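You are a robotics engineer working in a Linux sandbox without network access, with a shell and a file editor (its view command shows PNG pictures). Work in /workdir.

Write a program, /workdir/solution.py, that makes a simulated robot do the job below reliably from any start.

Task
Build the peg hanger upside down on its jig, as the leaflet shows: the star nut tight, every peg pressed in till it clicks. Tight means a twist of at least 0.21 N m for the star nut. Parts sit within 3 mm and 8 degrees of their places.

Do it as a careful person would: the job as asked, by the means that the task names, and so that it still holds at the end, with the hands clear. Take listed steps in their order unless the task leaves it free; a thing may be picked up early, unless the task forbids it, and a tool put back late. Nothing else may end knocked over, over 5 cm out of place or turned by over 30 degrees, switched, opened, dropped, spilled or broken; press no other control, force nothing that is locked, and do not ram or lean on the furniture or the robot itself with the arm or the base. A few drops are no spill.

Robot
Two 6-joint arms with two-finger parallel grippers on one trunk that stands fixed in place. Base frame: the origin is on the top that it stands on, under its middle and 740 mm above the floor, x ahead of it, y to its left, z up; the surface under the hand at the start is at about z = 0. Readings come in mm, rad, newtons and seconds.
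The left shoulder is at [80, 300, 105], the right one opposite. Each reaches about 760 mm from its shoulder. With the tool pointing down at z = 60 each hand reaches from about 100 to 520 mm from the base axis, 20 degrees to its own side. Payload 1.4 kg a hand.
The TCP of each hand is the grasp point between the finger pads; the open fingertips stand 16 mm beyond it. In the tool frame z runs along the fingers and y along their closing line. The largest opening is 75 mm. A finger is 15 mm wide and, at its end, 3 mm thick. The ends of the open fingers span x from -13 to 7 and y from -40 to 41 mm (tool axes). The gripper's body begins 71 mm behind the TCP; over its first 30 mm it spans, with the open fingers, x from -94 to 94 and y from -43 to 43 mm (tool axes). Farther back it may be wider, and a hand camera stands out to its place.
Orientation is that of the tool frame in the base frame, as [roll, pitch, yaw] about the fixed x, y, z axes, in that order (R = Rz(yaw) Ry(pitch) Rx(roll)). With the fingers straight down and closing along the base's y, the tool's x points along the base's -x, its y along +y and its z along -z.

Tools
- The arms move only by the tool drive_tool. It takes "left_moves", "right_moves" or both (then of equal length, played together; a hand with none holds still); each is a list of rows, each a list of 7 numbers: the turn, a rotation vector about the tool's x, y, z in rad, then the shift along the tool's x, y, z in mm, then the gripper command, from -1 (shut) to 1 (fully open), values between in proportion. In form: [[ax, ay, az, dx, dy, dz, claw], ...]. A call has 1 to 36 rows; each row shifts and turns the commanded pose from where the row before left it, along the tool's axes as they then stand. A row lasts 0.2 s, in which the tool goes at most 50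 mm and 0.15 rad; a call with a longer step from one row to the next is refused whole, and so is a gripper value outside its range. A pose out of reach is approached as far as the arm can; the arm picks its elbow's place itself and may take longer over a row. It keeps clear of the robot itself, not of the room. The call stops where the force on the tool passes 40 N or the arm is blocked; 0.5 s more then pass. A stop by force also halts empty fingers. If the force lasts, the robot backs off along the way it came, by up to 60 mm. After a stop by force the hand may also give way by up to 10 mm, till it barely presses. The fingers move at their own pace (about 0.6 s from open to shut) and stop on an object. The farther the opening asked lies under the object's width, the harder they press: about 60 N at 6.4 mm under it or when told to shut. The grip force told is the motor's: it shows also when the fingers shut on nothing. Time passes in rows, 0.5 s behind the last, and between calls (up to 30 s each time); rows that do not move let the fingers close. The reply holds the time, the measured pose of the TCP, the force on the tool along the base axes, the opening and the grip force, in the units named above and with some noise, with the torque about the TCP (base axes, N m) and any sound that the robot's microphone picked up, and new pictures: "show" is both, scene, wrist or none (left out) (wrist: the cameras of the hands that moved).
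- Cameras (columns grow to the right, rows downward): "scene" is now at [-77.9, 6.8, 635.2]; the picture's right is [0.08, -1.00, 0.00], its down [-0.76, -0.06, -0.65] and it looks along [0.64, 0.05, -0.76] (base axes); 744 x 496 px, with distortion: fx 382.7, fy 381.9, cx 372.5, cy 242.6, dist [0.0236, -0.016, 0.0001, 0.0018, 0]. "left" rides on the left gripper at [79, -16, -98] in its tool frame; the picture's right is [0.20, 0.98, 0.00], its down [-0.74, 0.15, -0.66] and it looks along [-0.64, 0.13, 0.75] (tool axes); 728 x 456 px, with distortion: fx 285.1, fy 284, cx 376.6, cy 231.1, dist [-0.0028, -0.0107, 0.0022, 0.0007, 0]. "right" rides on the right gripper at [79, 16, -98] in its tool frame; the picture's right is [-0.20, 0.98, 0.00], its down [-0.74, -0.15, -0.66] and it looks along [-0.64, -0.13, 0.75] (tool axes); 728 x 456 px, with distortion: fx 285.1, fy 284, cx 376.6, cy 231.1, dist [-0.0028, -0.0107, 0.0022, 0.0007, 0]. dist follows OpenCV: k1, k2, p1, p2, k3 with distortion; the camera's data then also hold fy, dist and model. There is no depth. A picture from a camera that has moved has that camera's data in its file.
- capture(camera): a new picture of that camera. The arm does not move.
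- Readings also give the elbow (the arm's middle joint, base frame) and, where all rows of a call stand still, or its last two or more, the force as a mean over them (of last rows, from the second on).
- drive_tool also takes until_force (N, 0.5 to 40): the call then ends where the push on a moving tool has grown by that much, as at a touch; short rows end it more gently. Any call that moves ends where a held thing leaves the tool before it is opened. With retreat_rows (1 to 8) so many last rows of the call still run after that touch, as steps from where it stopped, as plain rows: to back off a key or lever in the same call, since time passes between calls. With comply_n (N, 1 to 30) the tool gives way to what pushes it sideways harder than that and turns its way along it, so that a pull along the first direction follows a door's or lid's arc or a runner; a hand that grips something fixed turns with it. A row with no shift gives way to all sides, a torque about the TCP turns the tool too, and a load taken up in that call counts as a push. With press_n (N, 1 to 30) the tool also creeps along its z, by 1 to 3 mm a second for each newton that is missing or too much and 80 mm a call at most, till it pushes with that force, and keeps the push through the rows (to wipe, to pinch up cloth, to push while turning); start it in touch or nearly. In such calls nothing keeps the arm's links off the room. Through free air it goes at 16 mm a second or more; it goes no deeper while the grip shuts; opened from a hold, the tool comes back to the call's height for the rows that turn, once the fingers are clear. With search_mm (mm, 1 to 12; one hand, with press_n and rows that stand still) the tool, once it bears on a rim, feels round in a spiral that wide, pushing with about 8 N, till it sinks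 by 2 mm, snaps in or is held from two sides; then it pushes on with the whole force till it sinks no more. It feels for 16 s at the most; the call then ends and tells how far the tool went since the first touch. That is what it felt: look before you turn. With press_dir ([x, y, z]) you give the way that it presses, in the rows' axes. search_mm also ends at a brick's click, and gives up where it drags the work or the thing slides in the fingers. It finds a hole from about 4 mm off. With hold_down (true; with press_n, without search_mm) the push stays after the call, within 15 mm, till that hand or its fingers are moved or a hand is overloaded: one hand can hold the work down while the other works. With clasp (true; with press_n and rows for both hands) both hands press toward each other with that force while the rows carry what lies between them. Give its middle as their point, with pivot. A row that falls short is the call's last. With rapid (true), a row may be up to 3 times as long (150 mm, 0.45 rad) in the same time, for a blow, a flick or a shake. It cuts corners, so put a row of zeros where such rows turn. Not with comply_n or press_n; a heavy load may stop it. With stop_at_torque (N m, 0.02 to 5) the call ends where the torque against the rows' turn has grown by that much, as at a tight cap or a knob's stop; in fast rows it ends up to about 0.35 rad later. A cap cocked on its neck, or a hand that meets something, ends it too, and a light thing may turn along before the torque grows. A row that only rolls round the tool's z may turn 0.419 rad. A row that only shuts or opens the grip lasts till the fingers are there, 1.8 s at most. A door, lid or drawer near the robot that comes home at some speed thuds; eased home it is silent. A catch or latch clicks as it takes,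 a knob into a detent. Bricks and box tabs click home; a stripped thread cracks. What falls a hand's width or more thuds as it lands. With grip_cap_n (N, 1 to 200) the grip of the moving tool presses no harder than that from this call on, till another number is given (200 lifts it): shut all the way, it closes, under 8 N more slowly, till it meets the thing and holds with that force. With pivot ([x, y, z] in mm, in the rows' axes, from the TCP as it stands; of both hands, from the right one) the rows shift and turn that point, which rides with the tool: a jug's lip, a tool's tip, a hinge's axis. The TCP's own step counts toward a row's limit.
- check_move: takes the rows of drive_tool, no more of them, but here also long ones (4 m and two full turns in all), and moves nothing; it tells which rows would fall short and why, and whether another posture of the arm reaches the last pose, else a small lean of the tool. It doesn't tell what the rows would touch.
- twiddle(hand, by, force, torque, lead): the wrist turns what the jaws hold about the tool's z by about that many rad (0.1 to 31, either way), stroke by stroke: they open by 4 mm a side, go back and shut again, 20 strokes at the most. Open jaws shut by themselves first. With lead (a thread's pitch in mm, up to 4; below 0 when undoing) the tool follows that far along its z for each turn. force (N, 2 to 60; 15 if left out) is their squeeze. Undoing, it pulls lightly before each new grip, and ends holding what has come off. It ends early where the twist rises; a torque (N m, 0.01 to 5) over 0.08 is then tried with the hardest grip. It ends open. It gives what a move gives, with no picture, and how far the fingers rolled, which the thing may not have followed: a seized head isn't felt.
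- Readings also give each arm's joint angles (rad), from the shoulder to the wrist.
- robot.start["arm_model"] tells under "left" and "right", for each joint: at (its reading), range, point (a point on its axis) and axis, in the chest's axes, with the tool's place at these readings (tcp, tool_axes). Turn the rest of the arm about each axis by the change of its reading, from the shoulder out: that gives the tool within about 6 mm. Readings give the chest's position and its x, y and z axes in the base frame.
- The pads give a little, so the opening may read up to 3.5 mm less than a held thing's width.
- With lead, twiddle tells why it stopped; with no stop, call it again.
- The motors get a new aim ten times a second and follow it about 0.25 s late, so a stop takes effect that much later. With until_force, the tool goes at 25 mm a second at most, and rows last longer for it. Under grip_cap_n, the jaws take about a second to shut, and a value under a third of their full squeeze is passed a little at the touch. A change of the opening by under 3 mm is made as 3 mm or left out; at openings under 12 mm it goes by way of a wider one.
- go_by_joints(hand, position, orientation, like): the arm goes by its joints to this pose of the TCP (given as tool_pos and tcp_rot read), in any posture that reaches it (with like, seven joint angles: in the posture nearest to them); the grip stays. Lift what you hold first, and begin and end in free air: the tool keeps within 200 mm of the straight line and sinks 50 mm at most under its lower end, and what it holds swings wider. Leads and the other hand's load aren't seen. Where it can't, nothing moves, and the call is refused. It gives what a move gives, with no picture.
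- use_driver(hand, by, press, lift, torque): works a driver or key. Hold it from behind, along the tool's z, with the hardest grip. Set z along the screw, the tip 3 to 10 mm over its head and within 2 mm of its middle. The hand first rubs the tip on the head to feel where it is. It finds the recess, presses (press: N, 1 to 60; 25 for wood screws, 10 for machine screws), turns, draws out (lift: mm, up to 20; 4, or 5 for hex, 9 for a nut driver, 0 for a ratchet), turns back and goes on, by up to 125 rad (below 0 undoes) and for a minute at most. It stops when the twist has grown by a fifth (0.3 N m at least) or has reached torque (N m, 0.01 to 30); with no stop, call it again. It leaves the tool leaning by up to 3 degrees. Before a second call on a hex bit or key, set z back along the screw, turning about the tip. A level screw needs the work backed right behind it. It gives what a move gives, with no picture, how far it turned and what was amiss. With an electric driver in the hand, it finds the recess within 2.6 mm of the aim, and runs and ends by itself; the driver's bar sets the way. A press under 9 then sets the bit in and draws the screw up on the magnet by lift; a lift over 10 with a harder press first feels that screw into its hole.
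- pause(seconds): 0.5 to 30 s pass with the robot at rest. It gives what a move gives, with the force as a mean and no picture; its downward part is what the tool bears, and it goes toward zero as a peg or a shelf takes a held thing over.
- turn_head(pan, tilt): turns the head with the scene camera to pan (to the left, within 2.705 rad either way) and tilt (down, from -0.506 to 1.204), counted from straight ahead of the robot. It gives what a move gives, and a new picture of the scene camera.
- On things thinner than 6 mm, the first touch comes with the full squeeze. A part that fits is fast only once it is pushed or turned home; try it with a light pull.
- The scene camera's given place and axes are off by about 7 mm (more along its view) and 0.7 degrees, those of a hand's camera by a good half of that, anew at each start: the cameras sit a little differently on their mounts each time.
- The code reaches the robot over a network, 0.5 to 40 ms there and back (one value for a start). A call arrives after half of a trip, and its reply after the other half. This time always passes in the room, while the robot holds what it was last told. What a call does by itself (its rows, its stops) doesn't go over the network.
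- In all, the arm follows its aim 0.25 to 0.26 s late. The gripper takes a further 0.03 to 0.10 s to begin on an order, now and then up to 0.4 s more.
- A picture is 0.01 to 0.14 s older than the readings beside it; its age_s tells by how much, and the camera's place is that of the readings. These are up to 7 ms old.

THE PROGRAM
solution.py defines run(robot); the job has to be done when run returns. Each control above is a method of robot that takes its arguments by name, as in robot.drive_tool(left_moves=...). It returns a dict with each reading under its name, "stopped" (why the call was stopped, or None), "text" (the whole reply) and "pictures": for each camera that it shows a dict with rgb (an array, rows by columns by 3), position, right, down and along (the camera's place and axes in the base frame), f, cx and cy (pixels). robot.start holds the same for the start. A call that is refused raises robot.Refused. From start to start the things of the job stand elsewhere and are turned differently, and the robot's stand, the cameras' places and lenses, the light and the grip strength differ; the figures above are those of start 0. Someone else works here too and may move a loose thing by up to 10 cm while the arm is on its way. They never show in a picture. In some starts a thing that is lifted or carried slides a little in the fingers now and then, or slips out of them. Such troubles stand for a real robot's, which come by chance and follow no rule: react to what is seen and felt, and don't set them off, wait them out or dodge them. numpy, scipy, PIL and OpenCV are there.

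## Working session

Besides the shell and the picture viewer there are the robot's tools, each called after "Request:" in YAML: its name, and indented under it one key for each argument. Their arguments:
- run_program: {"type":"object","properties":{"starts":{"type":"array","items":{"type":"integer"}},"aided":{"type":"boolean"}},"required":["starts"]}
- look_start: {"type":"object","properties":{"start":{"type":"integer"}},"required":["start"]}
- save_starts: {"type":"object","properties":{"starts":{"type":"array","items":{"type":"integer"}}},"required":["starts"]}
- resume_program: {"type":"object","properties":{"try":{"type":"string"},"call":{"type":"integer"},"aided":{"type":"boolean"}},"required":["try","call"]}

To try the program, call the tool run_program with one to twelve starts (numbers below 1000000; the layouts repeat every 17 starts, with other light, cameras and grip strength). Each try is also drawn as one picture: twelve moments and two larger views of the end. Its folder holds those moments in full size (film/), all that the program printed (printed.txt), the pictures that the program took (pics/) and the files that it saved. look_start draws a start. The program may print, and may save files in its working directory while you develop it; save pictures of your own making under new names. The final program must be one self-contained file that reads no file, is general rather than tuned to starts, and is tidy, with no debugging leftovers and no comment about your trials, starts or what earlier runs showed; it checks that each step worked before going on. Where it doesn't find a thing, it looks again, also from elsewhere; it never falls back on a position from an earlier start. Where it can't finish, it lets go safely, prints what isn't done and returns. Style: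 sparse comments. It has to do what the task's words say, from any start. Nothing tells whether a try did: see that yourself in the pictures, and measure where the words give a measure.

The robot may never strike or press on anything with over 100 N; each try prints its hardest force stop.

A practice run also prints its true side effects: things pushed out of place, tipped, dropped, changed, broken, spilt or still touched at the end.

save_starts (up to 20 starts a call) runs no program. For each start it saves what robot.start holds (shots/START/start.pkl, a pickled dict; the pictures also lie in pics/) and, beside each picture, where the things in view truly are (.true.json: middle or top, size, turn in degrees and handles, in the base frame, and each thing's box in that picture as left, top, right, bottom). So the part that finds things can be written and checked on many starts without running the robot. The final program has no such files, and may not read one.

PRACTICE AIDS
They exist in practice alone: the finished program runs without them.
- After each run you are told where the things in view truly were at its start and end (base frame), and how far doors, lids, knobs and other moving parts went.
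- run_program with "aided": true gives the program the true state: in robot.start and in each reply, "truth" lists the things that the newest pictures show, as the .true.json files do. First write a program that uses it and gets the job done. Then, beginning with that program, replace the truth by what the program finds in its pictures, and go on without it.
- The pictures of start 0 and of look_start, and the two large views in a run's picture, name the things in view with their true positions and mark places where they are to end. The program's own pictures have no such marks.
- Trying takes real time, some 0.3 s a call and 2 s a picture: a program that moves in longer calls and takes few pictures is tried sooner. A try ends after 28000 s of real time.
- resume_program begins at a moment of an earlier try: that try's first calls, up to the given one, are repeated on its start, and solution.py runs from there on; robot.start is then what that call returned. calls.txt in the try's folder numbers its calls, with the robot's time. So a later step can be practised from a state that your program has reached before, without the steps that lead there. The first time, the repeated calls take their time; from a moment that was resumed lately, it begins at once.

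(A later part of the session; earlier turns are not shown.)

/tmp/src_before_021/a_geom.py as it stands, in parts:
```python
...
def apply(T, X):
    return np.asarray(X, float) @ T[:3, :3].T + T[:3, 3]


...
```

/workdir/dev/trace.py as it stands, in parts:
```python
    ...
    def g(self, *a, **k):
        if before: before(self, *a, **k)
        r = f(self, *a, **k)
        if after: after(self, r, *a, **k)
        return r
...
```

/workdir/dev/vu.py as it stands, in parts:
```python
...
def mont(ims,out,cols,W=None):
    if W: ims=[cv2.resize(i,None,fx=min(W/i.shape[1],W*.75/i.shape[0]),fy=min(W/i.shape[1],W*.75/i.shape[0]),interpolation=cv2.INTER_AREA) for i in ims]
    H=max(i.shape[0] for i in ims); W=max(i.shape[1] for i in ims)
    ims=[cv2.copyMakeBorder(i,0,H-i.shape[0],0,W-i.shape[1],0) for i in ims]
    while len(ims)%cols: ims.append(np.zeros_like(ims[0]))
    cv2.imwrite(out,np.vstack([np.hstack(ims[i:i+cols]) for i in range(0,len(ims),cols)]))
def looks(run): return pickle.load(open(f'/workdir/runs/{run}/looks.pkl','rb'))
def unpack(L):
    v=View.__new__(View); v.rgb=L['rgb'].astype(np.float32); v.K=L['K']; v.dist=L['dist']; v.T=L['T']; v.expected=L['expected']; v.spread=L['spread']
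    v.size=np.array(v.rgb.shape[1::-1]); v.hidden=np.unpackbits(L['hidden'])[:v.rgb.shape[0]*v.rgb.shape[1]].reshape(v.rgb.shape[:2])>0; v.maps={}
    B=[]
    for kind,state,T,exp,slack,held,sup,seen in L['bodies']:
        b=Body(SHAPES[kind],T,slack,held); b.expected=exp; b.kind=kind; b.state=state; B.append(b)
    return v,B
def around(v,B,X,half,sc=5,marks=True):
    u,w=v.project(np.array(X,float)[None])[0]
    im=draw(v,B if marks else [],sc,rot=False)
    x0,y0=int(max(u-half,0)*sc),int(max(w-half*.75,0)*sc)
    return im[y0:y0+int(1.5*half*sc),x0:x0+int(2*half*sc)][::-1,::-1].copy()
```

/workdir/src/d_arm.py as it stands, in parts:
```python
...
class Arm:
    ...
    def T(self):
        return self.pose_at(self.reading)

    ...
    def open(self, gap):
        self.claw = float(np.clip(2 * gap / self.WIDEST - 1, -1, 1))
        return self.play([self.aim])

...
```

View /workdir/runs/022_start1/film.png

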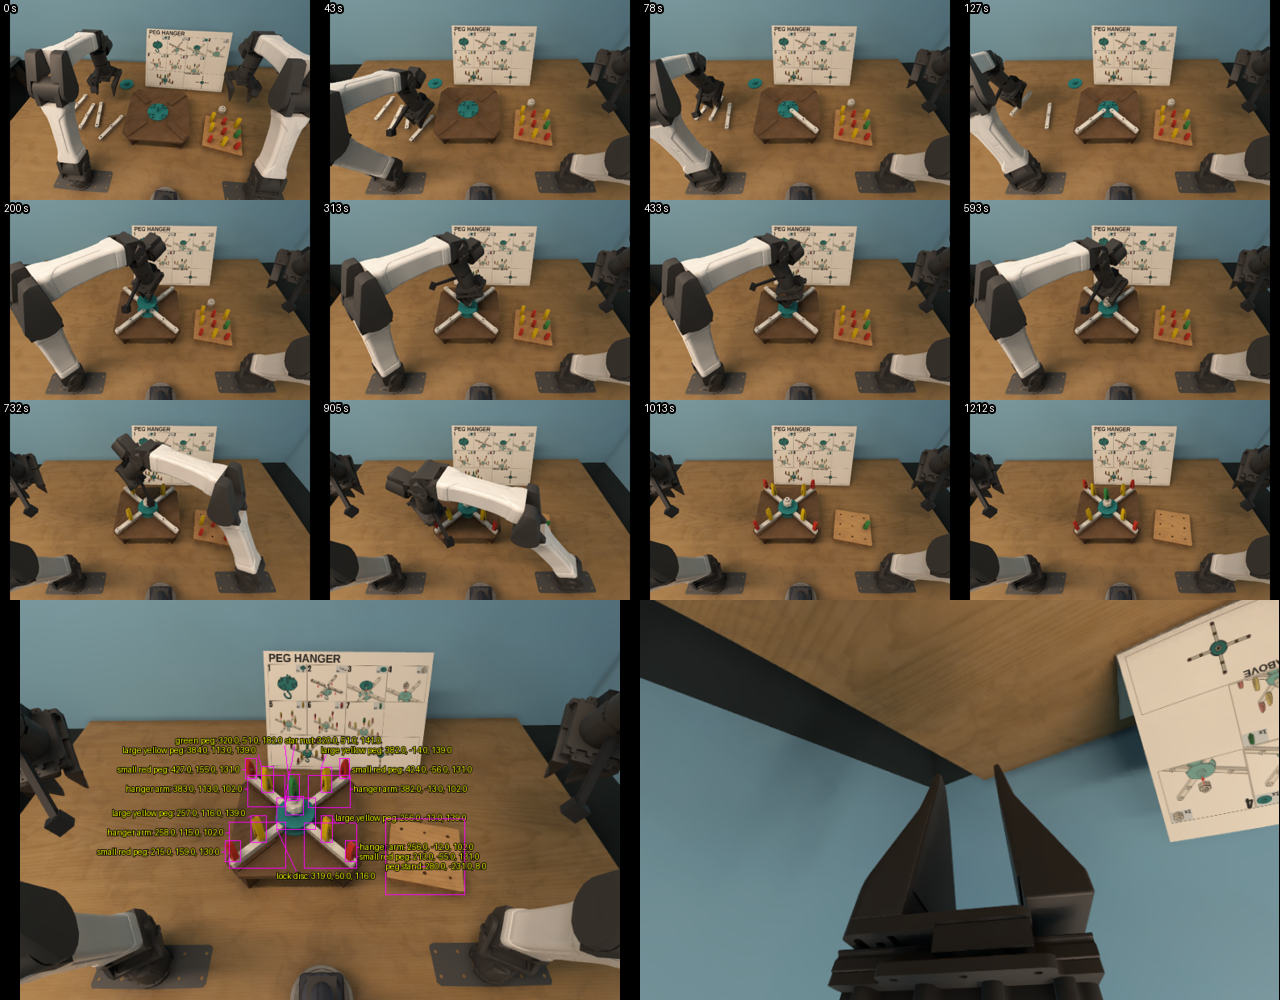

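```bash
cd /workdir && ls -l --time-style=full-iso runs/022_start*/{trace.txt,solution.py,cp_0000*} | cut -c25-; egrep -v "track miss|look#|settle|hold moved|^\[[0-9]+\] +\. " runs/022_start3/trace.txt | cut -c1-250 | head -90
```

```text
  25561 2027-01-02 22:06:28.724157874 +0000 runs/022_start1/cp_0000_bar.pkl
 110827 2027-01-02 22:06:27.709458254 +0000 runs/022_start1/solution.py
 107672 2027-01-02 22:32:25.148579590 +0000 runs/022_start1/trace.txt
  25562 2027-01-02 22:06:28.725162164 +0000 runs/022_start3/cp_0000_bar.pkl
 110827 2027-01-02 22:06:27.704602475 +0000 runs/022_start3/solution.py
 384397 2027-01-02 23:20:08.520684244 +0000 runs/022_start3/trace.txt
[3] survey hub[316, -240, 0]46 jig[316, -240, 0]46 leaflet[548, -145, 0]-2 stand[297, -517, 0]10 yellow[339, -457, 15]10 yellow[357, -560, 15]10 yellow[288, -466, 15]10 yellow[245, -526, 15]10 red[254, -578, 15]10 red[236, -475, 15]10 red[297, -517, 
[10] calibrated right [ 0.6 -0.0  0.0 -1.5 -1.4  2.1] [ 1.0 -2.5  9.0 -0.1 -0.0 -0.2] hub [ 328.1 -251.2] 45.3
[18] calibrated left [ 1.2  0.6  0.4  1.7 -0.3 -2.4] [ 0.1  0.3  7.0  0.1 -0.2 -0.3] hub [ 325.2 -246.6] 46.5
[21] PICK right bar[395, 83, 0]179 lean 10 w 16 at [38.0 -0.0 18.5] heading 180 real 24
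[48]    feel_in left 0.8
[51]    seated bar [ 0.4  0.2  0.7  0.2 -0.0  0.2]
[51] PICK right bar[271, 26, 0]0 lean 10 w 16 at [34.0  0.0 18.5] heading 0 real 48
[81]    feel_in left 0.7
[84]    seated bar [ 0.4  0.5  0.7  0.0 -0.1  0.2]
[84] PICK right bar[241, 181, 0]1 lean 30 w 16 at [32.1  0.0 18.9] heading 0 real 74
[136]    feel_in left 0.7
[139]    seated bar [ 1.0  0.7  0.6 -0.2 -0.2 -0.3]
[139] MAKE_WAY bar[259, -112, 0]4 
[139] DRAG bar[259, -112, 0]4 
[152] drag ends True bar[259, -65, 0]3
[152] make_way ends None bar[259, -65, 0]3
[156] PICK right bar[260, -75, 0]5 lean 5 w 16 at [78.5  0.0 18.0] heading 0 real 134
[186]    feel_in left 1.7
[189]    seated bar [-0.1  0.4  1.7 -0.1  0.1 -0.2]
[189] PICK right disc[460, -55, 0]3 lean 15 w 26 at [-2.5  0.0 23.4] heading 0 real 164
[223]    feel_in left 1.1
[226]    seated disc [ 1.2  0.1  1.2 -0.1 -0.0 -0.1]
[226] PICK right nut[501, -446, 0]80 lean 15 w 33 at [ 0.0  2.5 18.8] heading -90 real 202
[251]    feel_in left 8.6
[254]    seated nut [ 0.0 -0.6  8.9 -0.5 -0.2 -0.2]
[254] SPANNER right 10 72 -48 h 7.7
[402]    ASSEMBLY screwed False 0.8 hu[-0.4 -0.6 -0.4]-1.7 ba[-27.2  -0.2  93.6]-0.8 ba[ -0.9 -28.4  93.4]-3.1 ba[ 0.8 27.6 93.8]-6.6 ba[26.2 -1.5 93.7]-2.0 di[ -0.4  -0.7 107.6]-40.1 nu[ -0.5  -1.0 125.9]-0.7
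[404] STRAIGHTEN bar[306, -266, 94]-134 
[426] straighten ends None bar[306, -266, 94]-137
[426] STRAIGHTEN bar[304, -229, 94]136 
[448] straighten ends None bar[305, -230, 94]134
[497]    ASSEMBLY screwed True 0.3 hu[-0.1 -0.3 -0.0]-1.3 ba[-27.0   1.1  93.7]-1.8 ba[ -0.8 -27.9  93.5]-3.5 ba[-1.2 25.9 93.8]-2.7 ba[26.2 -2.0 93.8]-4.1 di[  0.0  -1.0 107.5]-40.1 nu[ -0.3  -0.6 125.4]-12.5
[505]    ASSEMBLY squared hu[ 0.2 -0.4 -0.0]-0.2 ba[-27.8  -1.7  94.0]0.4 ba[  0.4 -30.0  93.6]-0.5 ba[-3.0 25.7 93.8]1.1 ba[30.4 -2.4 94.6]-1.4 di[ -0.3  -1.9 109.5]-36.3 nu[ -0.2  -2.0 127.3]-0.5
[508] PICK right yellow[356, -467, 15]99 lean 15 w 13.1 at [ 0.0  2.5 31.6] heading -90 real 621
[572]     drive_tool None ['heard: snap']
[574]    PRESS True height 0.6
[576] PICK right yellow[378, -566, 15]99 lean 20 w 16 at [ 3.0 -0.0 31.4] heading 180 real 702
[665]     drive_tool None ['heard: snap']
[667]    PRESS True height -0.5
[669] PICK right yellow[306, -478, 15]100 lean 15 w 13.1 at [ 0.0  2.5 31.6] heading -90 real 836
[770]     drive_tool None ['heard: snap']
[772]    PRESS True height -0.2
[774] PICK right yellow[267, -537, 16]99 lean 15 w 13.1 at [ 0.0  2.5 31.6] heading -90 real 987
[881]     drive_tool None ['heard: snap']
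[883]    PRESS True height 0.2
[885] PICK right red[280, -590, 16]102 lean 20 w 16 at [ 3.0 -0.0 24.8] heading 180 real 1141
[933]     drive_tool None ['heard: snap']
[935]    PRESS True height -0.6
[937] PICK right red[258, -487, 15]112 lean 15 w 11.0 at [ 0.0  2.5 32.9] heading -90 real 1209
[1045]     drive_tool None ['heard: snap']
[1047]    PRESS True height 0.2
[1049] PICK right red[320, -532, 16]101 lean 20 w 11.0 at [ 0.0  3.0 24.8] heading -90 real 1382
[1145]     drive_tool None ['heard: snap']
[1147]    PRESS True height 0.0
[1149] PICK right red[372, -520, 15]102 lean 15 w 11.0 at [ 0.0  2.5 32.9] heading -90 real 1541
[1199]     drive_tool None ['heard: snap']
[1201]    PRESS True height 0.5
[1203] PICK right green[333, -582, 18]98 lean 20 w 12.0 at [ 0.0  3.0 28.1] heading -90 real 1618
[1325] TROUBLE the green peg does not find its socket
[1429] TROUBLE the green peg does not find its socket
[1533] TROUBLE the green peg does not find its socket
[1534] PUT DOWN [ 331.6 -582.8   18.4] 20 1
[1677]    feel_in left 12.9
[1677] TROUBLE the green peg does not go into the stand
[1678] PUT DOWN [ 328.7 -587.1   18.5] 20 1
[1817]    feel_in left 13.3
[1817] TROUBLE the green peg does not go into the stand
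[1818] PUT DOWN [ 329.3 -587.0   18.6] 20 1
[1961]    feel_in left 13.3
[1961] TROUBLE the green peg does not go into the stand
[1962] PUT DOWN [ 329.2 -586.8   18.7] 20 1
[2105]    feel_in left 13.4
[2105] TROUBLE the green peg does not go into the stand
[2106] PUT DOWN [ 329.9 -586.4   18.8] 20 1
[2249]    feel_in left 13.6
[2249] TROUBLE the green peg does not go into the stand
[2250] PUT DOWN [ 330.1 -586.2   18.8] 20 1
[2393]    feel_in left 13.5
[2393] TROUBLE the green peg does not go into the stand
[2394] PUT DOWN [ 329.0 -587.1   18.9] 20 1
[2537]    feel_in left 13.4
[2537] TROUBLE the green peg does not go into the stand
[2538] PUT DOWN [ 329.0 -587.2   18.9] 20 0
[2681]    feel_in left 13.6
[2681] TROUBLE the green peg does not go into the stand
[2682] PUT DOWN [ 329.8 -586.9   18.9] 20 0
[2825]    feel_in left 13.5
[2825] TROUBLE the green peg does not go into the stand
[2826] PUT DOWN [ 329.9 -587.1   19.0] 20 0
[2969]    feel_in left 13.1
```

```bash
cd /workdir && awk -F'[][]' '$2>=919 && $2<=1160' runs/022_start1/trace.txt | egrep -v "track miss|settle" | cut -c1-200 | head -90
```

```text
[919]     drive_tool None ['heard: snap']
[921]    PRESS True height 1.5
[923] PICK right green[263, -283, 19]74 lean 25 w 16 at [-3.4  0.0 27.9] heading 0 real 1181
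[926] look#130 r cam [ 0.2  0.4  0.5 -0.3  0.1 -0.0] ji:0.59/68 st:0.83/83 ye:0.63/78 re:0.79/50 gr:0.36/92 ba:0.78/38 ba:0.71/58
[926] TROUBLE the green peg is not where it was
[926] SEEK green[263, -283, 19]74 
[928] follow_stand True stand[286, -247, 0]73
[928] seek ends None green[269, -294, 19]71
[931] look#131 r cam [ 0.5  0.9 -0.7 -0.4  0.3  0.3] ji:0.69/27 st:0.82/66 gr:0.73/56 ba:0.61/30
[934] look#132 r cam [ 0.4  0.3 -0.0 -0.2  0.0  0.3] ji:0.66/50 st:0.81/75 ye:0.84/39 gr:0.64/78 ba:0.82/55 ba:0.06/23 di:0.83/14
[934]    . inspect True green[265, -286, 19]79
[934] PICK left green[265, -286, 19]79 lean 45 w 16 at [ 4.9 -0.0 26.4] heading 180 real 1191
[938] look#133 l cam [-0.0  0.8  0.1 -0.1 -0.0  0.0] st:0.36/18 gr:0.15/107
[938] TROUBLE the green peg is not where it was
[938] SEEK green[265, -286, 19]79 
[940] follow_stand True stand[290, -243, 0]67
[940] seek ends None green[269, -292, 19]70
[943] look#134 r cam [ 0.4  0.5 -0.6 -0.2  0.2  0.2] ji:0.69/29 st:0.63/70 re:0.53/12 gr:0.71/56 ba:0.67/31
[946] look#135 r cam [ 0.4  0.4  0.2 -0.2 -0.0  0.3] ji:0.66/50 st:0.40/76 ye:0.81/44 gr:0.65/75 ba:0.81/57 ba:0.06/24 di:0.83/13
[946]    . inspect True green[265, -286, 19]79
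[946] PICK right green[265, -286, 19]79 lean 45 w 16 at [-4.9  0.0 26.4] heading 0 real 1204
[949] look#136 r cam [-1.2  1.7  1.0 -0.4 -0.0 -0.6] ji:0.65/73 st:0.43/54 ye:0.60/75 ye:0.68/35 re:0.65/70 gr:0.72/85 ba:0.65/64 ba:0.56/55
[951] look#137 r cam [-0.2  0.6  0.3 -0.1 -0.0 -0.1] ji:0.56/60 st:0.46/76 ye:0.57/84 ye:0.68/14 re:0.63/68 gr:0.75/121 ba:0.60/44
[956]    . shut 15.8 50.1
[959] look#138 r cam [-0.3  0.2  0.1 -0.0  0.0 -0.1] ji:0.58/17 st:0.52/91 ye:0.55/25 ye:0.69/60 re:0.70/66 ba:0.65/62 gr*:0.70/111
[959]       hold moved (tool axes) [-0.3 -0.1  1.5] [-1.0 -0.6 -0.8] part at [-268.0 -207.4   63.7] [ 1.0 -2.7 33.8]
[961] look#139 r cam [-0.6 -0.5  0.1 -0.0  0.1 -0.4] ji:0.78/63 ye:0.79/98 ye:0.75/140 ye:0.79/83 re:0.79/32 re:0.24/24 re:0.77/90 ba:0.42/22 ba:0.78/124 di:0.78/35 nu:0.78/155 gr*:0.75/114
[961]       hold moved (tool axes) [-0.2 -0.0  0.4] [-0.1  0.4 -0.0] part at [ -2.5  -1.9 199.7] [-0.5  1.2  0.3]
[966] look#140 r cam [-0.6 -0.3  0.6 -0.0  0.0 -0.2] ji:0.77/75 ye:0.76/157 ye:0.76/154 ye:0.78/46 ye:0.74/48 re:0.75/57 re:0.19/22 re:0.79/97 ba:0.79/32 ba:0.38/16 ba:0.75/137 di:0.73/61 nu:0.78/162 
[966]       hold moved (tool axes) [-0.0  0.0  0.1] [-0.3  0.5 -0.1] part at [  0.5  -0.1 172.1] [0.3 0.6 0.1]
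[970]    . dab off [-0.95, 2.85, -0.88] F [-0.9  1.1  1.4]
[971] look#141 r cam [ 1.1 -0.2 -0.6 -0.0  0.4  0.0] ji:0.75/74 ye:0.75/170 ye:0.77/158 ye:0.79/39 ye:0.74/71 re:0.35/59 re:0.17/16 re:0.77/100 ba:0.79/43 ba:0.29/11 ba:0.70/127 di:0.69/57 nu:0.76/145
[971]       hold moved (tool axes) [0.2 0.0 0.0] [-0.2  0.8 -0.2] part at [  0.2  -0.7 167.5] [ 0.6 -0.1  0.7]
[971]    . rim off [-2.51, -1.7, 0.0]
[975] look#142 r cam [-0.9  0.0  0.3 -0.0 -0.1 -0.1] ji:0.77/74 ye:0.75/153 ye:0.76/156 ye:0.77/57 ye:0.59/38 re:0.76/45 re:0.30/24 re:0.77/99 ba:0.84/22 ba:0.30/14 ba:0.71/138 di:0.70/58 nu:0.75/170 
[975]       hold moved (tool axes) [-0.0 -0.0 -0.0] [-0.0 -0.0  0.0] part at [  1.5  -2.0 172.2] [-0.0 -0.2 -0.1]
[982]    . dab off [1.06, 2.2, 0.62] F [ 0.8 -0.3  1.6]
[985] look#143 r cam [ 0.2 -0.2 -0.1 -0.1  0.1 -0.0] ji:0.76/75 ye:0.78/158 ye:0.77/156 ye:0.78/56 ye:0.75/62 re:0.73/49 re:0.38/18 re:0.76/99 ba:0.88/25 ba:0.33/14 ba:0.71/130 di:0.79/54 nu:0.78/163 
[985]       hold moved (tool axes) [-0.0  0.0 -0.0] [-0.0 -0.0  0.0] part at [  0.4  -0.6 171.8] [ 0.1 -0.3 -0.0]
[991]    . dab off [1.9, 3.36, 0.34] F [1.9 2.8 2.7]
[994] look#144 r cam [ 0.3 -0.0 -0.2  0.0  0.1  0.0] ji:0.77/76 ye:0.78/160 ye:0.76/156 ye:0.75/48 ye:0.74/58 re:0.70/53 re:0.29/18 re:0.79/99 ba:0.81/28 ba:0.36/14 ba:0.72/131 di:0.78/56 nu:0.74/162 
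[994]       hold moved (tool axes) [-0.0 -0.0 -0.0] [-0.0 -0.0  0.0] part at [  1.9   0.2 170.5] [0.4 0.1 0.4]
[1001]    . dab off [1.69, 3.52, 0.43] F [-0.4 -1.1  0.4]
[1004] look#145 r cam [-0.7 -0.1  0.3 -0.0 -0.0 -0.1] ji:0.78/75 ye:0.77/154 ye:0.77/158 ye:0.73/58 ye:0.74/47 re:0.80/39 re:0.38/26 re:0.78/100 ba:0.88/20 ba:0.34/14 ba:0.72/134 di:0.77/56 nu:0.73/16
[1004]       hold moved (tool axes) [-0.0 -0.0 -0.0] [-0.0 -0.0  0.0] part at [  2.9  -1.5 172.0] [-0.2 -0.3  0.0]
[1011]    . dab off [1.3, 2.82, 0.12] F [0.4 1.8 2.1]
[1015] look#146 r cam [-0.1  0.0  0.2 -0.0  0.0  0.0] ji:0.75/76 ye:0.76/165 ye:0.77/156 ye:0.76/46 ye:0.78/45 re:0.74/56 re:0.70/16 re:0.78/99 ba:0.79/32 ba:0.34/14 ba:0.70/126 di:0.74/57 nu:0.78/154
[1015]       hold moved (tool axes) [-0.0  0.0  0.0] [-0.0 -0.0  0.0] part at [  1.2   1.3 169.2] [0.2 0.1 0.1]
[1022]    . dab off [0.84, 1.36, 0.67] F [1.2 2.9 2.1]
[1025] look#147 r cam [-0.3  0.1 -0.0 -0.0 -0.0 -0.0] ji:0.78/75 ye:0.76/160 ye:0.75/154 ye:0.81/56 ye:0.76/62 re:0.70/52 re:0.46/24 re:0.79/98 ba:0.80/28 ba:0.38/14 ba:0.70/128 di:0.75/54 nu:0.75/162
[1025]       hold moved (tool axes) [-0.0  0.0 -0.0] [-0.0 -0.0  0.0] part at [ -0.9   0.5 171.8] [-0.0 -0.2 -0.1]
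[1032]    . dab off [2.59, 4.5, 0.81] F [0.1 0.1 2.5]
[1036] look#148 r cam [ 0.5 -0.3 -0.1  0.0  0.2 -0.0] ji:0.75/75 ye:0.77/164 ye:0.76/156 ye:0.71/58 ye:0.79/51 re:0.35/50 re:0.35/18 re:0.80/99 ba:0.89/27 ba:0.33/14 ba:0.69/127 di:0.74/56 nu:0.75/157
[1036]       hold moved (tool axes) [-0.0  0.0 -0.0] [-0.0 -0.0  0.0] part at [  0.6   0.5 170.5] [ 0.1 -0.2  0.3]
[1043]    . dab off [1.42, 2.77, 0.39] F [-1.9 -2.8 -1.8]
[1043] TROUBLE the green peg does not find its socket
[1046] look#149 r cam [-0.2 -0.0 -0.4  0.1  0.1 -0.1] ji:0.81/58 ye:0.77/80 ye:0.79/140 ye:0.79/87 re:0.35/24 re:0.79/90 ba:0.44/24 ba:0.76/111 di:0.80/25 nu:0.76/148 gr*:0.75/115
[1046]       hold moved (tool axes) [-0.6 -0.1  1.1] [ 0.1 -0.8  0.3] part at [  0.1  -2.5 203.1] [ 0.3 -0.4 -0.2]
[1051] look#150 r cam [-0.8 -0.0  0.5 -0.1 -0.1 -0.1] ji:0.78/76 ye:0.79/158 ye:0.77/156 ye:0.70/58 ye:0.75/48 re:0.78/51 re:0.36/22 re:0.78/98 ba:0.79/28 ba:0.35/16 ba:0.73/136 di:0.75/58 nu:0.78/163
[1051]       hold moved (tool axes) [-0.2 -0.1  0.5] [ 0.0  0.2 -0.1] part at [  2.1  -1.7 171.2] [-0.0  0.1 -0.1]
[1055]    . dab off [0.99, 2.81, 0.02] F [-3.1 -2.0 -2.1]
[1056] look#151 r cam [ 0.7  0.0 -0.0 -0.1  0.3 -0.1] ji:0.77/74 ye:0.81/166 ye:0.77/162 ye:0.77/48 ye:0.68/64 re:0.38/35 re:0.16/18 re:0.78/100 ba:0.88/27 ba:0.24/11 ba:0.72/133 di:0.72/57 nu:0.77/16
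[1056]       hold moved (tool axes) [-0.2 -0.1  0.5] [0.2 0.2 0.1] part at [  3.3  -3.2 168.3] [ 0.0 -0.9  0.2]
[1056]    . rim off [3.68, 0.07, -0.0]
[1060] look#152 r cam [-0.8 -0.1  0.2  0.0 -0.2 -0.1] ji:0.80/73 ye:0.77/154 ye:0.78/154 ye:0.76/52 ye:0.75/51 re:0.74/50 re:0.27/24 re:0.80/98 ba:0.85/25 ba:0.27/13 ba:0.73/136 di:0.70/59 nu:0.77/166
[1060]       hold moved (tool axes) [-0.0 -0.0 -0.0] [-0.0  0.0  0.0] part at [  1.6  -2.1 172.8] [ 0.0 -0.5 -0.1]
[1067]    . dab off [1.62, 3.12, 0.09] F [1.1 2.6 4.3]
[1070] look#153 r cam [-0.0 -0.2 -0.2  0.0  0.1 -0.0] ji:0.78/74 ye:0.75/162 ye:0.76/154 ye:0.74/48 ye:0.76/64 re:0.70/65 re:0.60/16 re:0.78/97 ba:0.83/33 ba:0.41/14 ba:0.71/128 di:0.74/56 nu:0.78/153
[1070]       hold moved (tool axes) [-0.0 -0.0 -0.0] [-0.0  0.0 -0.0] part at [  0.8   0.8 170.4] [ 0.0 -0.2 -0.1]
[1075]    . dab off [0.08, -0.69, -1.18] F [-0.4  2.1  2.8]
[1078] look#154 r cam [ 0.4 -0.0  0.1 -0.0  0.2  0.1] ji:0.78/73 ye:0.76/156 ye:0.75/154 ye:0.75/44 ye:0.71/58 re:0.76/56 re:0.41/22 re:0.81/98 ba:0.78/29 ba:0.32/15 ba:0.74/133 di:0.76/56 nu:0.76/165
[1078]       hold moved (tool axes) [-0.0  0.0  0.0] [-0.0  0.0  0.0] part at [  1.5  -0.4 172.3] [ 0.1 -0.3  0.2]
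[1085]    . dab off [2.54, 2.58, 0.09] F [0.4 1.8 3.1]
[1088] look#155 r cam [-0.9 -0.0  0.4 -0.0 -0.1 -0.1] ji:0.78/74 ye:0.74/157 ye:0.76/156 ye:0.73/46 ye:0.77/49 re:0.76/49 re:0.23/22 re:0.77/99 ba:0.87/25 ba:0.31/13 ba:0.73/138 di:0.72/58 nu:0.78/165
[1088]       hold moved (tool axes) [0.0 0.0 0.0] [-0.0  0.0  0.0] part at [  2.7  -1.7 171.2] [ 0.2 -0.2 -0.2]
[1095]    . dab off [-0.37, -1.11, -0.93] F [1.3 1.1 3.1]
[1098] look#156 r cam [-0.3 -0.2  0.0  0.0 -0.0 -0.0] ji:0.77/74 ye:0.75/162 ye:0.77/154 ye:0.77/48 ye:0.77/65 re:0.73/65 re:0.34/20 re:0.79/97 ba:0.79/34 ba:0.37/14 ba:0.70/128 di:0.77/56 nu:0.76/153
[1098]       hold moved (tool axes) [-0.0  0.0 -0.0] [-0.0  0.0  0.0] part at [ -0.2   0.8 170.5] [ 0.1 -0.1 -0.1]
[1105]    . dab off [0.36, -0.19, -1.36] F [0.7 1.2 4.3]
[1108] look#157 r cam [-0.1  0.1  0.0 -0.0  0.0 -0.0] ji:0.77/74 ye:0.75/163 ye:0.78/154 ye:0.78/48 ye:0.76/65 re:0.75/62 re:0.26/20 re:0.79/98 ba:0.80/34 ba:0.38/14 ba:0.69/129 di:0.73/56 nu:0.77/155
[1108]       hold moved (tool axes) [-0.0 -0.0 -0.0] [-0.0  0.0 -0.0] part at [  0.0   0.3 170.4] [-0.1 -0.2  0.0]
[1112]    . dab off [0.31, 0.69, -0.94] F [1.1 1.7 2.1]
[1115] look#158 r cam [ 0.5  0.0 -0.1  0.0  0.1  0.0] ji:0.78/74 ye:0.76/161 ye:0.77/154 ye:0.79/38 ye:0.77/63 re:0.74/64 re:0.28/20 re:0.80/97 ba:0.82/31 ba:0.38/14 ba:0.71/130 di:0.77/55 nu:0.78/160
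[1115]       hold moved (tool axes) [-0.0 -0.0 -0.0] [-0.0  0.0  0.0] part at [ -0.8   0.6 171.8] [ 0.1 -0.2  0.2]
[1122]    . dab off [2.23, 2.51, -0.11] F [1.1 1.1 2.7]
[1122] TROUBLE the green peg does not find its socket
[1125] look#159 r cam [-0.4 -0.2  0.1  0.1 -0.0 -0.1] ji:0.79/64 ye:0.80/93 ye:0.77/140 ye:0.76/86 re:0.75/27 re:0.33/24 re:0.78/90 ba:0.48/22 ba:0.77/120 di:0.76/33 nu:0.76/153 gr*:0.73/116
[1125]       hold moved (tool axes) [-0.0 -0.0  0.2] [ 0.0 -0.3  0.1] part at [ -0.5  -1.6 198.4] [-0.1  0.4 -0.1]
[1130] look#160 r cam [-0.1 -0.1  0.2 -0.0  0.2 -0.2] ji:0.78/74 ye:0.77/158 ye:0.76/154 ye:0.80/48 ye:0.73/54 re:0.77/56 re:0.26/22 re:0.79/97 ba:0.80/30 ba:0.40/16 ba:0.75/131 di:0.76/58 nu:0.78/165
[1130]       hold moved (tool axes) [ 0.0  0.0 -0.0] [-0.1  0.1 -0.1] part at [  0.4   0.1 172.5] [0.0 0.1 0.2]
```

```bash
cd /workdir && export OMP_NUM_THREADS=1; python - <<'EOF'
exec(open('/workdir/dev/vu.py').read())
L=looks('022_start1'); ims=[]
for n in (130,132,137,140,141,143):
    v,B=unpack(L[n]); g=[b for b in B if b.kind=='green'][0]
    X=apply(v.T@g.T if g.held else g.T,[0,0,15])
    ims+= [around(v,B,X,75,4,marks=m) for m in (False,True)]
mont(ims,'/tmp/l.png',4,480)
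EOF
```

```text
(no output)
```

View /tmp/l.png

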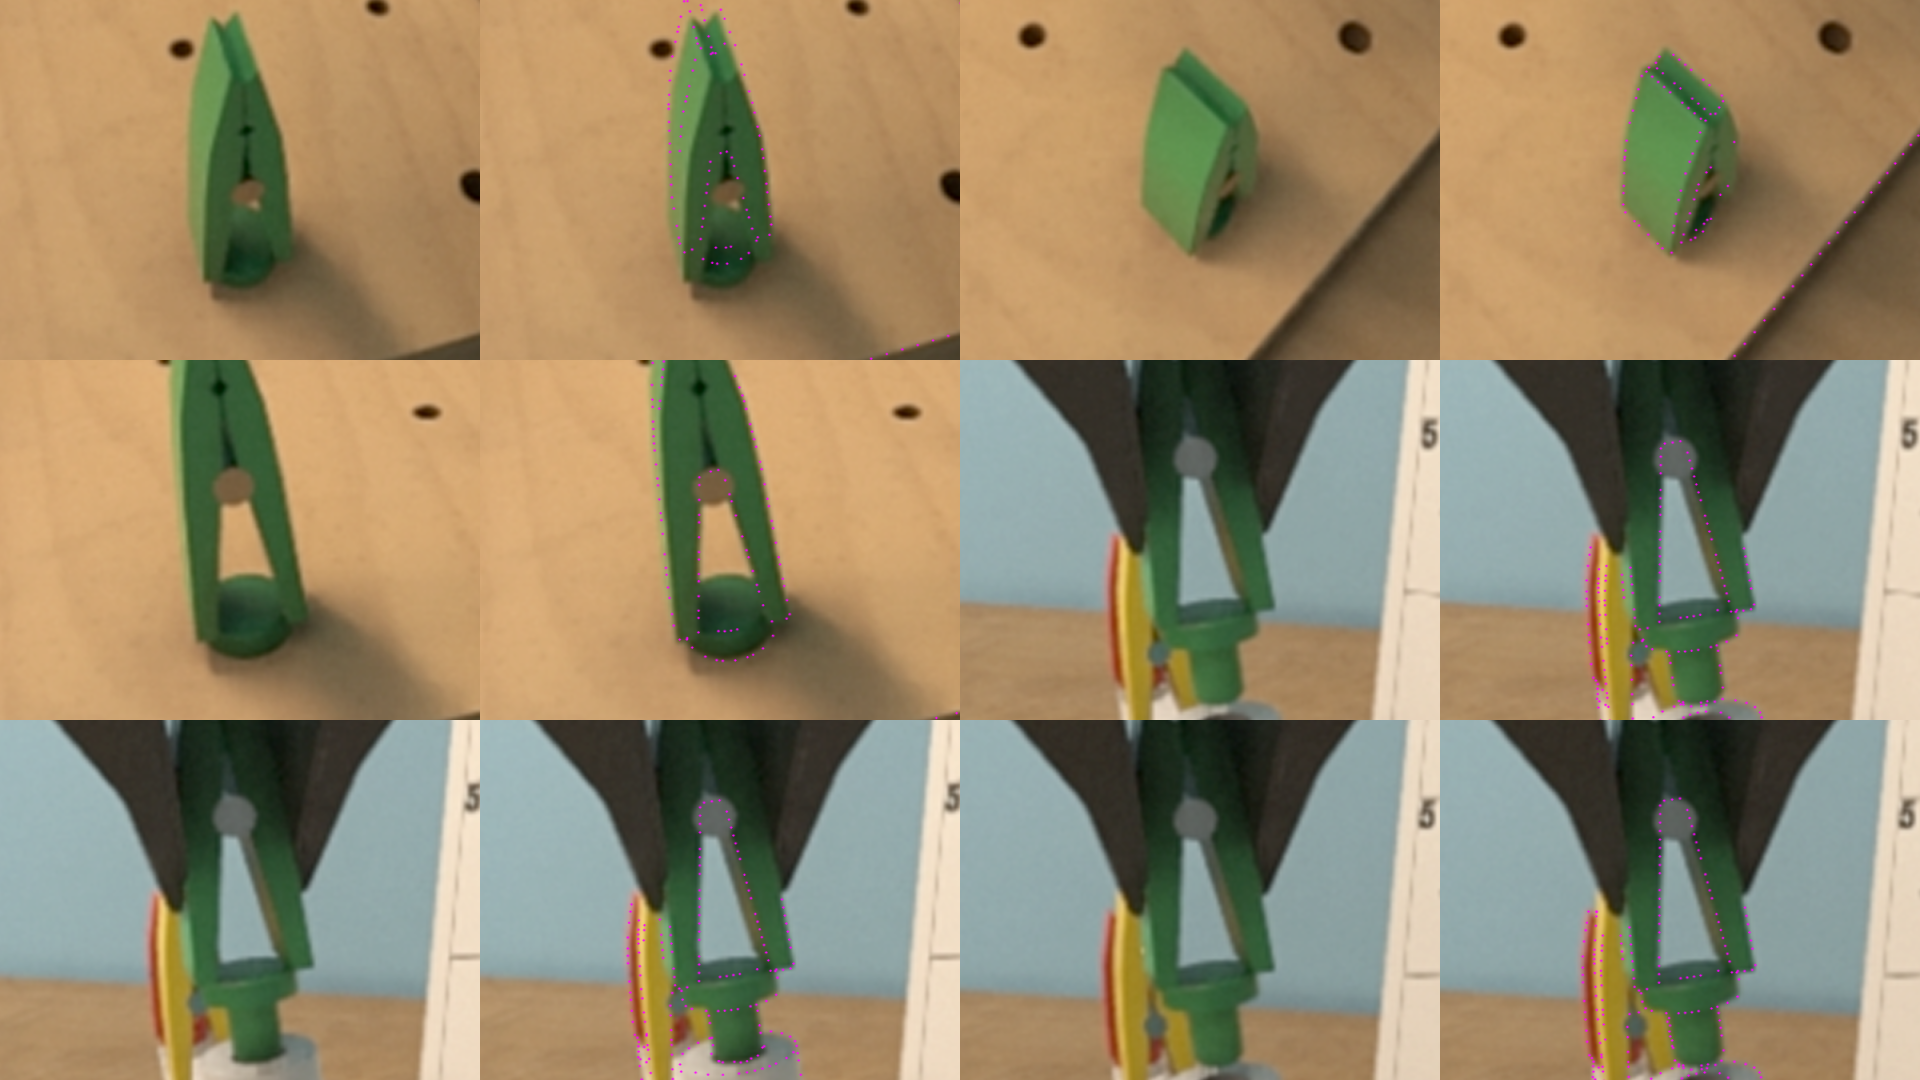

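```bash
cd /workdir && for s in 1 3; do echo == $s; awk -F'[][]' '$2>=470 && $2<=1540' runs/022_start$s/trace.txt | egrep "PICK|dab off|rim off|PRESS|TROUBLE" | sed -e 's/ F .*//; s/ at .*heading/ h/; s/real.*//; s/ *\. //; s/ off//' | awk '/PICK/{printf "\n"} {sub(/^\[[0-9]+\] */,""); printf "%s | ", $0}' | sed 's/, / /g'; done
```

```text
== 1

PICK right yellow[316 -300 16]74 lean 20 w 13.1 h -90  | dab [1.04 0.18 0.28] | rim [2.51 -2.56 -0.0] | dab [-1.38 -1.41 0.17] | dab [0.58 1.01 -2.15] | PRESS True height 0.4 | 
PICK right yellow[226 -225 16]75 lean 20 w 13.1 h -90  | dab [-0.8 1.88 -1.18] | rim [-0.94 -0.6 -0.0] | dab [-0.41 0.2 -0.12] | dab [0.56 -0.6 -0.9] | PRESS True height 1.2 | 
PICK right yellow[339 -196 17]83 lean 35 w 16 h 0  | dab [0.26 2.77 -1.47] | rim [-1.2 -0.86 0.0] | dab [2.12 3.27 0.92] | dab [-0.55 -0.91 -1.12] | PRESS True height 0.5 | 
PICK right yellow[290 -186 17]76 lean 15 w 16 h 0  | dab [-0.71 1.34 0.43] | rim [0.96 -1.27 -0.0] | dab [-0.25 0.48 -1.58] | PRESS True height 0.9 | 
PICK left red[239 -174 16]77 lean 20 w 11.0 h -90  | dab [0.81 -0.4 -0.54] | rim [-1.23 -1.21 0.0] | dab [-0.24 -0.49 -1.78] | PRESS True height 0.4 | 
PICK right red[213 -273 17]74 lean 15 w 16 h 0  | dab [-0.09 0.57 -0.2] | rim [1.5 -2.19 -0.0] | dab [0.36 0.26 -1.52] | PRESS True height 1.2 | 
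PICK right red[325 -247 17]71 lean 25 w 11.0 h -90  | dab [-1.52 2.15 -0.31] | rim [-1.01 -0.78 -0.0] | dab [-0.08 0.27 -0.43] | PRESS True height 2.2 | 
PICK right red[276 -234 18]76 lean 20 w 11.0 h -90  | dab [-1.06 1.51 -0.81] | rim [-0.84 -0.49 0.0] | dab [0.51 0.05 1.37] | dab [0.41 0.7 1.13] | dab [-0.03 0.09 0.77] | dab [-0.21 0.04 0.92] | dab [0.28 0.17 -0.65] | dab [0.59 -0.08 -1.1] | PRESS True height 1.5 | 
PICK right green[263 -283 19]74 lean 25 w 16 h 0  | TROUBLE the green peg is not where it was | 
PICK left green[265 -286 19]79 lean 45 w 16 h 180  | TROUBLE the green peg is not where it was | 
PICK right green[265 -286 19]79 lean 45 w 16 h 0  | dab [-0.95 2.85 -0.88] | rim [-2.51 -1.7 0.0] | dab [1.06 2.2 0.62] | dab [1.9 3.36 0.34] | dab [1.69 3.52 0.43] | dab [1.3 2.82 0.12] | dab [0.84 1.36 0.67] | dab [2.59 4.5 0.81] | dab [1.42 2.77 0.39] | TROUBLE the green peg does not find its socket | dab [0.99 2.81 0.02] | rim [3.68 0.07 -0.0] | dab [1.62 3.12 0.09] | dab [0.08 -0.69 -1.18] | dab [2.54 2.58 0.09] | dab [-0.37 -1.11 -0.93] | dab [0.36 -0.19 -1.36] | dab [0.31 0.69 -0.94] | dab [2.23 2.51 -0.11] | TROUBLE the green peg does not find its socket | dab [1.07 2.38 -0.31] | rim [3.52 -1.85 -0.0] | dab [0.14 0.35 -0.86] | PRESS True height 0.3 | == 3

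PICK right yellow[356 -467 15]99 lean 15 w 13.1 h -90  | dab [0.54 -2.11 1.07] | rim [-2.86 -5.38 0.0] | dab [1.47 -2.83 -0.05] | dab [1.03 -0.92 -2.55] | PRESS True height 0.6 | 
PICK right yellow[378 -566 15]99 lean 20 w 16 h 180  | dab [0.55 -0.51 -0.84] | rim [2.51 -2.3 0.0] | dab [1.16 -1.63 -0.26] | dab [1.01 -1.43 -0.83] | dab [1.41 -1.71 -0.68] | dab [0.61 -1.06 -2.24] | PRESS True height -0.5 | 
PICK right yellow[306 -478 15]100 lean 15 w 13.1 h -90  | dab [2.26 -1.02 1.04] | rim [5.77 -3.66 -0.0] | dab [2.79 -1.83 -0.19] | dab [1.72 -0.76 -0.32] | dab [2.38 -0.82 -0.09] | dab [1.73 -1.37 -0.27] | dab [1.21 -0.64 -2.21] | PRESS True height -0.2 | 
PICK right yellow[267 -537 16]99 lean 15 w 13.1 h -90  | dab [1.04 -1.71 0.68] | rim [3.81 -4.68 0.0] | dab [1.74 -2.42 -0.08] | dab [1.1 -1.89 -0.43] | dab [1.09 -1.98 -0.19] | dab [1.22 -1.78 -0.2] | dab [0.61 -0.47 -1.83] | PRESS True height 0.2 | 
PICK right red[280 -590 16]102 lean 20 w 16 h 180  | dab [0.32 -1.1 -3.63] | rim [1.12 -5.05 -0.67] | dab [0.75 -0.48 -2.74] | PRESS True height -0.6 | 
PICK right red[258 -487 15]112 lean 15 w 11.0 h -90  | dab [1.18 -1.78 0.8] | rim [-1.36 -4.2 0.0] | dab [0.81 -2.31 -0.37] | dab [0.8 -2.19 -0.03] | dab [2.22 -2.7 -0.56] | dab [1.19 -2.39 -0.22] | dab [1.17 -1.5 -2.21] | PRESS True height 0.2 | 
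PICK right red[320 -532 16]101 lean 20 w 11.0 h -90  | dab [1.1 -1.42 0.22] | rim [3.92 -2.87 0.0] | dab [1.24 -1.03 -0.48] | dab [1.66 -0.35 -0.43] | dab [0.58 -1.15 -0.46] | dab [1.02 -1.26 -0.59] | dab [0.09 -1.29 -1.97] | PRESS True height 0.0 | 
PICK right red[372 -520 15]102 lean 15 w 11.0 h -90  | dab [0.73 -2.1 0.44] | rim [2.87 -4.59 0.0] | dab [0.45 -0.39 -2.4] | PRESS True height 0.5 | 
PICK right green[333 -582 18]98 lean 20 w 12.0 h -90  | dab [-0.83 -0.47 7.86] | rim [4.62 -1.79 5.36] | dab [4.48 -1.51 5.31] | dab [4.61 -1.74 5.21] | dab [3.44 -1.19 5.23] | dab [4.46 -2.78 5.12] | dab [5.75 -2.78 5.61] | dab [5.0 -1.03 5.1] | dab [3.98 -0.68 5.01] | TROUBLE the green peg does not find its socket | dab [-1.87 0.31 4.86] | rim [3.61 -0.89 2.14] | dab [3.53 -1.1 2.16] | dab [3.48 -1.28 2.05] | dab [2.34 -0.25 1.95] | dab [3.02 -1.16 2.32] | dab [3.95 -0.31 2.18] | dab [3.8 0.65 2.11] | dab [2.45 0.87 1.93] | TROUBLE the green peg does not find its socket | dab [-1.52 0.77 5.77] | rim [3.55 -0.24 3.62] | dab [3.31 0.61 3.73] | dab [3.48 0.42 3.48] | dab [2.26 0.16 3.62] | dab [3.29 -1.68 3.62] | dab [4.11 -0.96 3.63] | dab [4.02 0.54 3.94] | dab [3.04 0.65 3.6] | TROUBLE the green peg does not find its socket | 
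```

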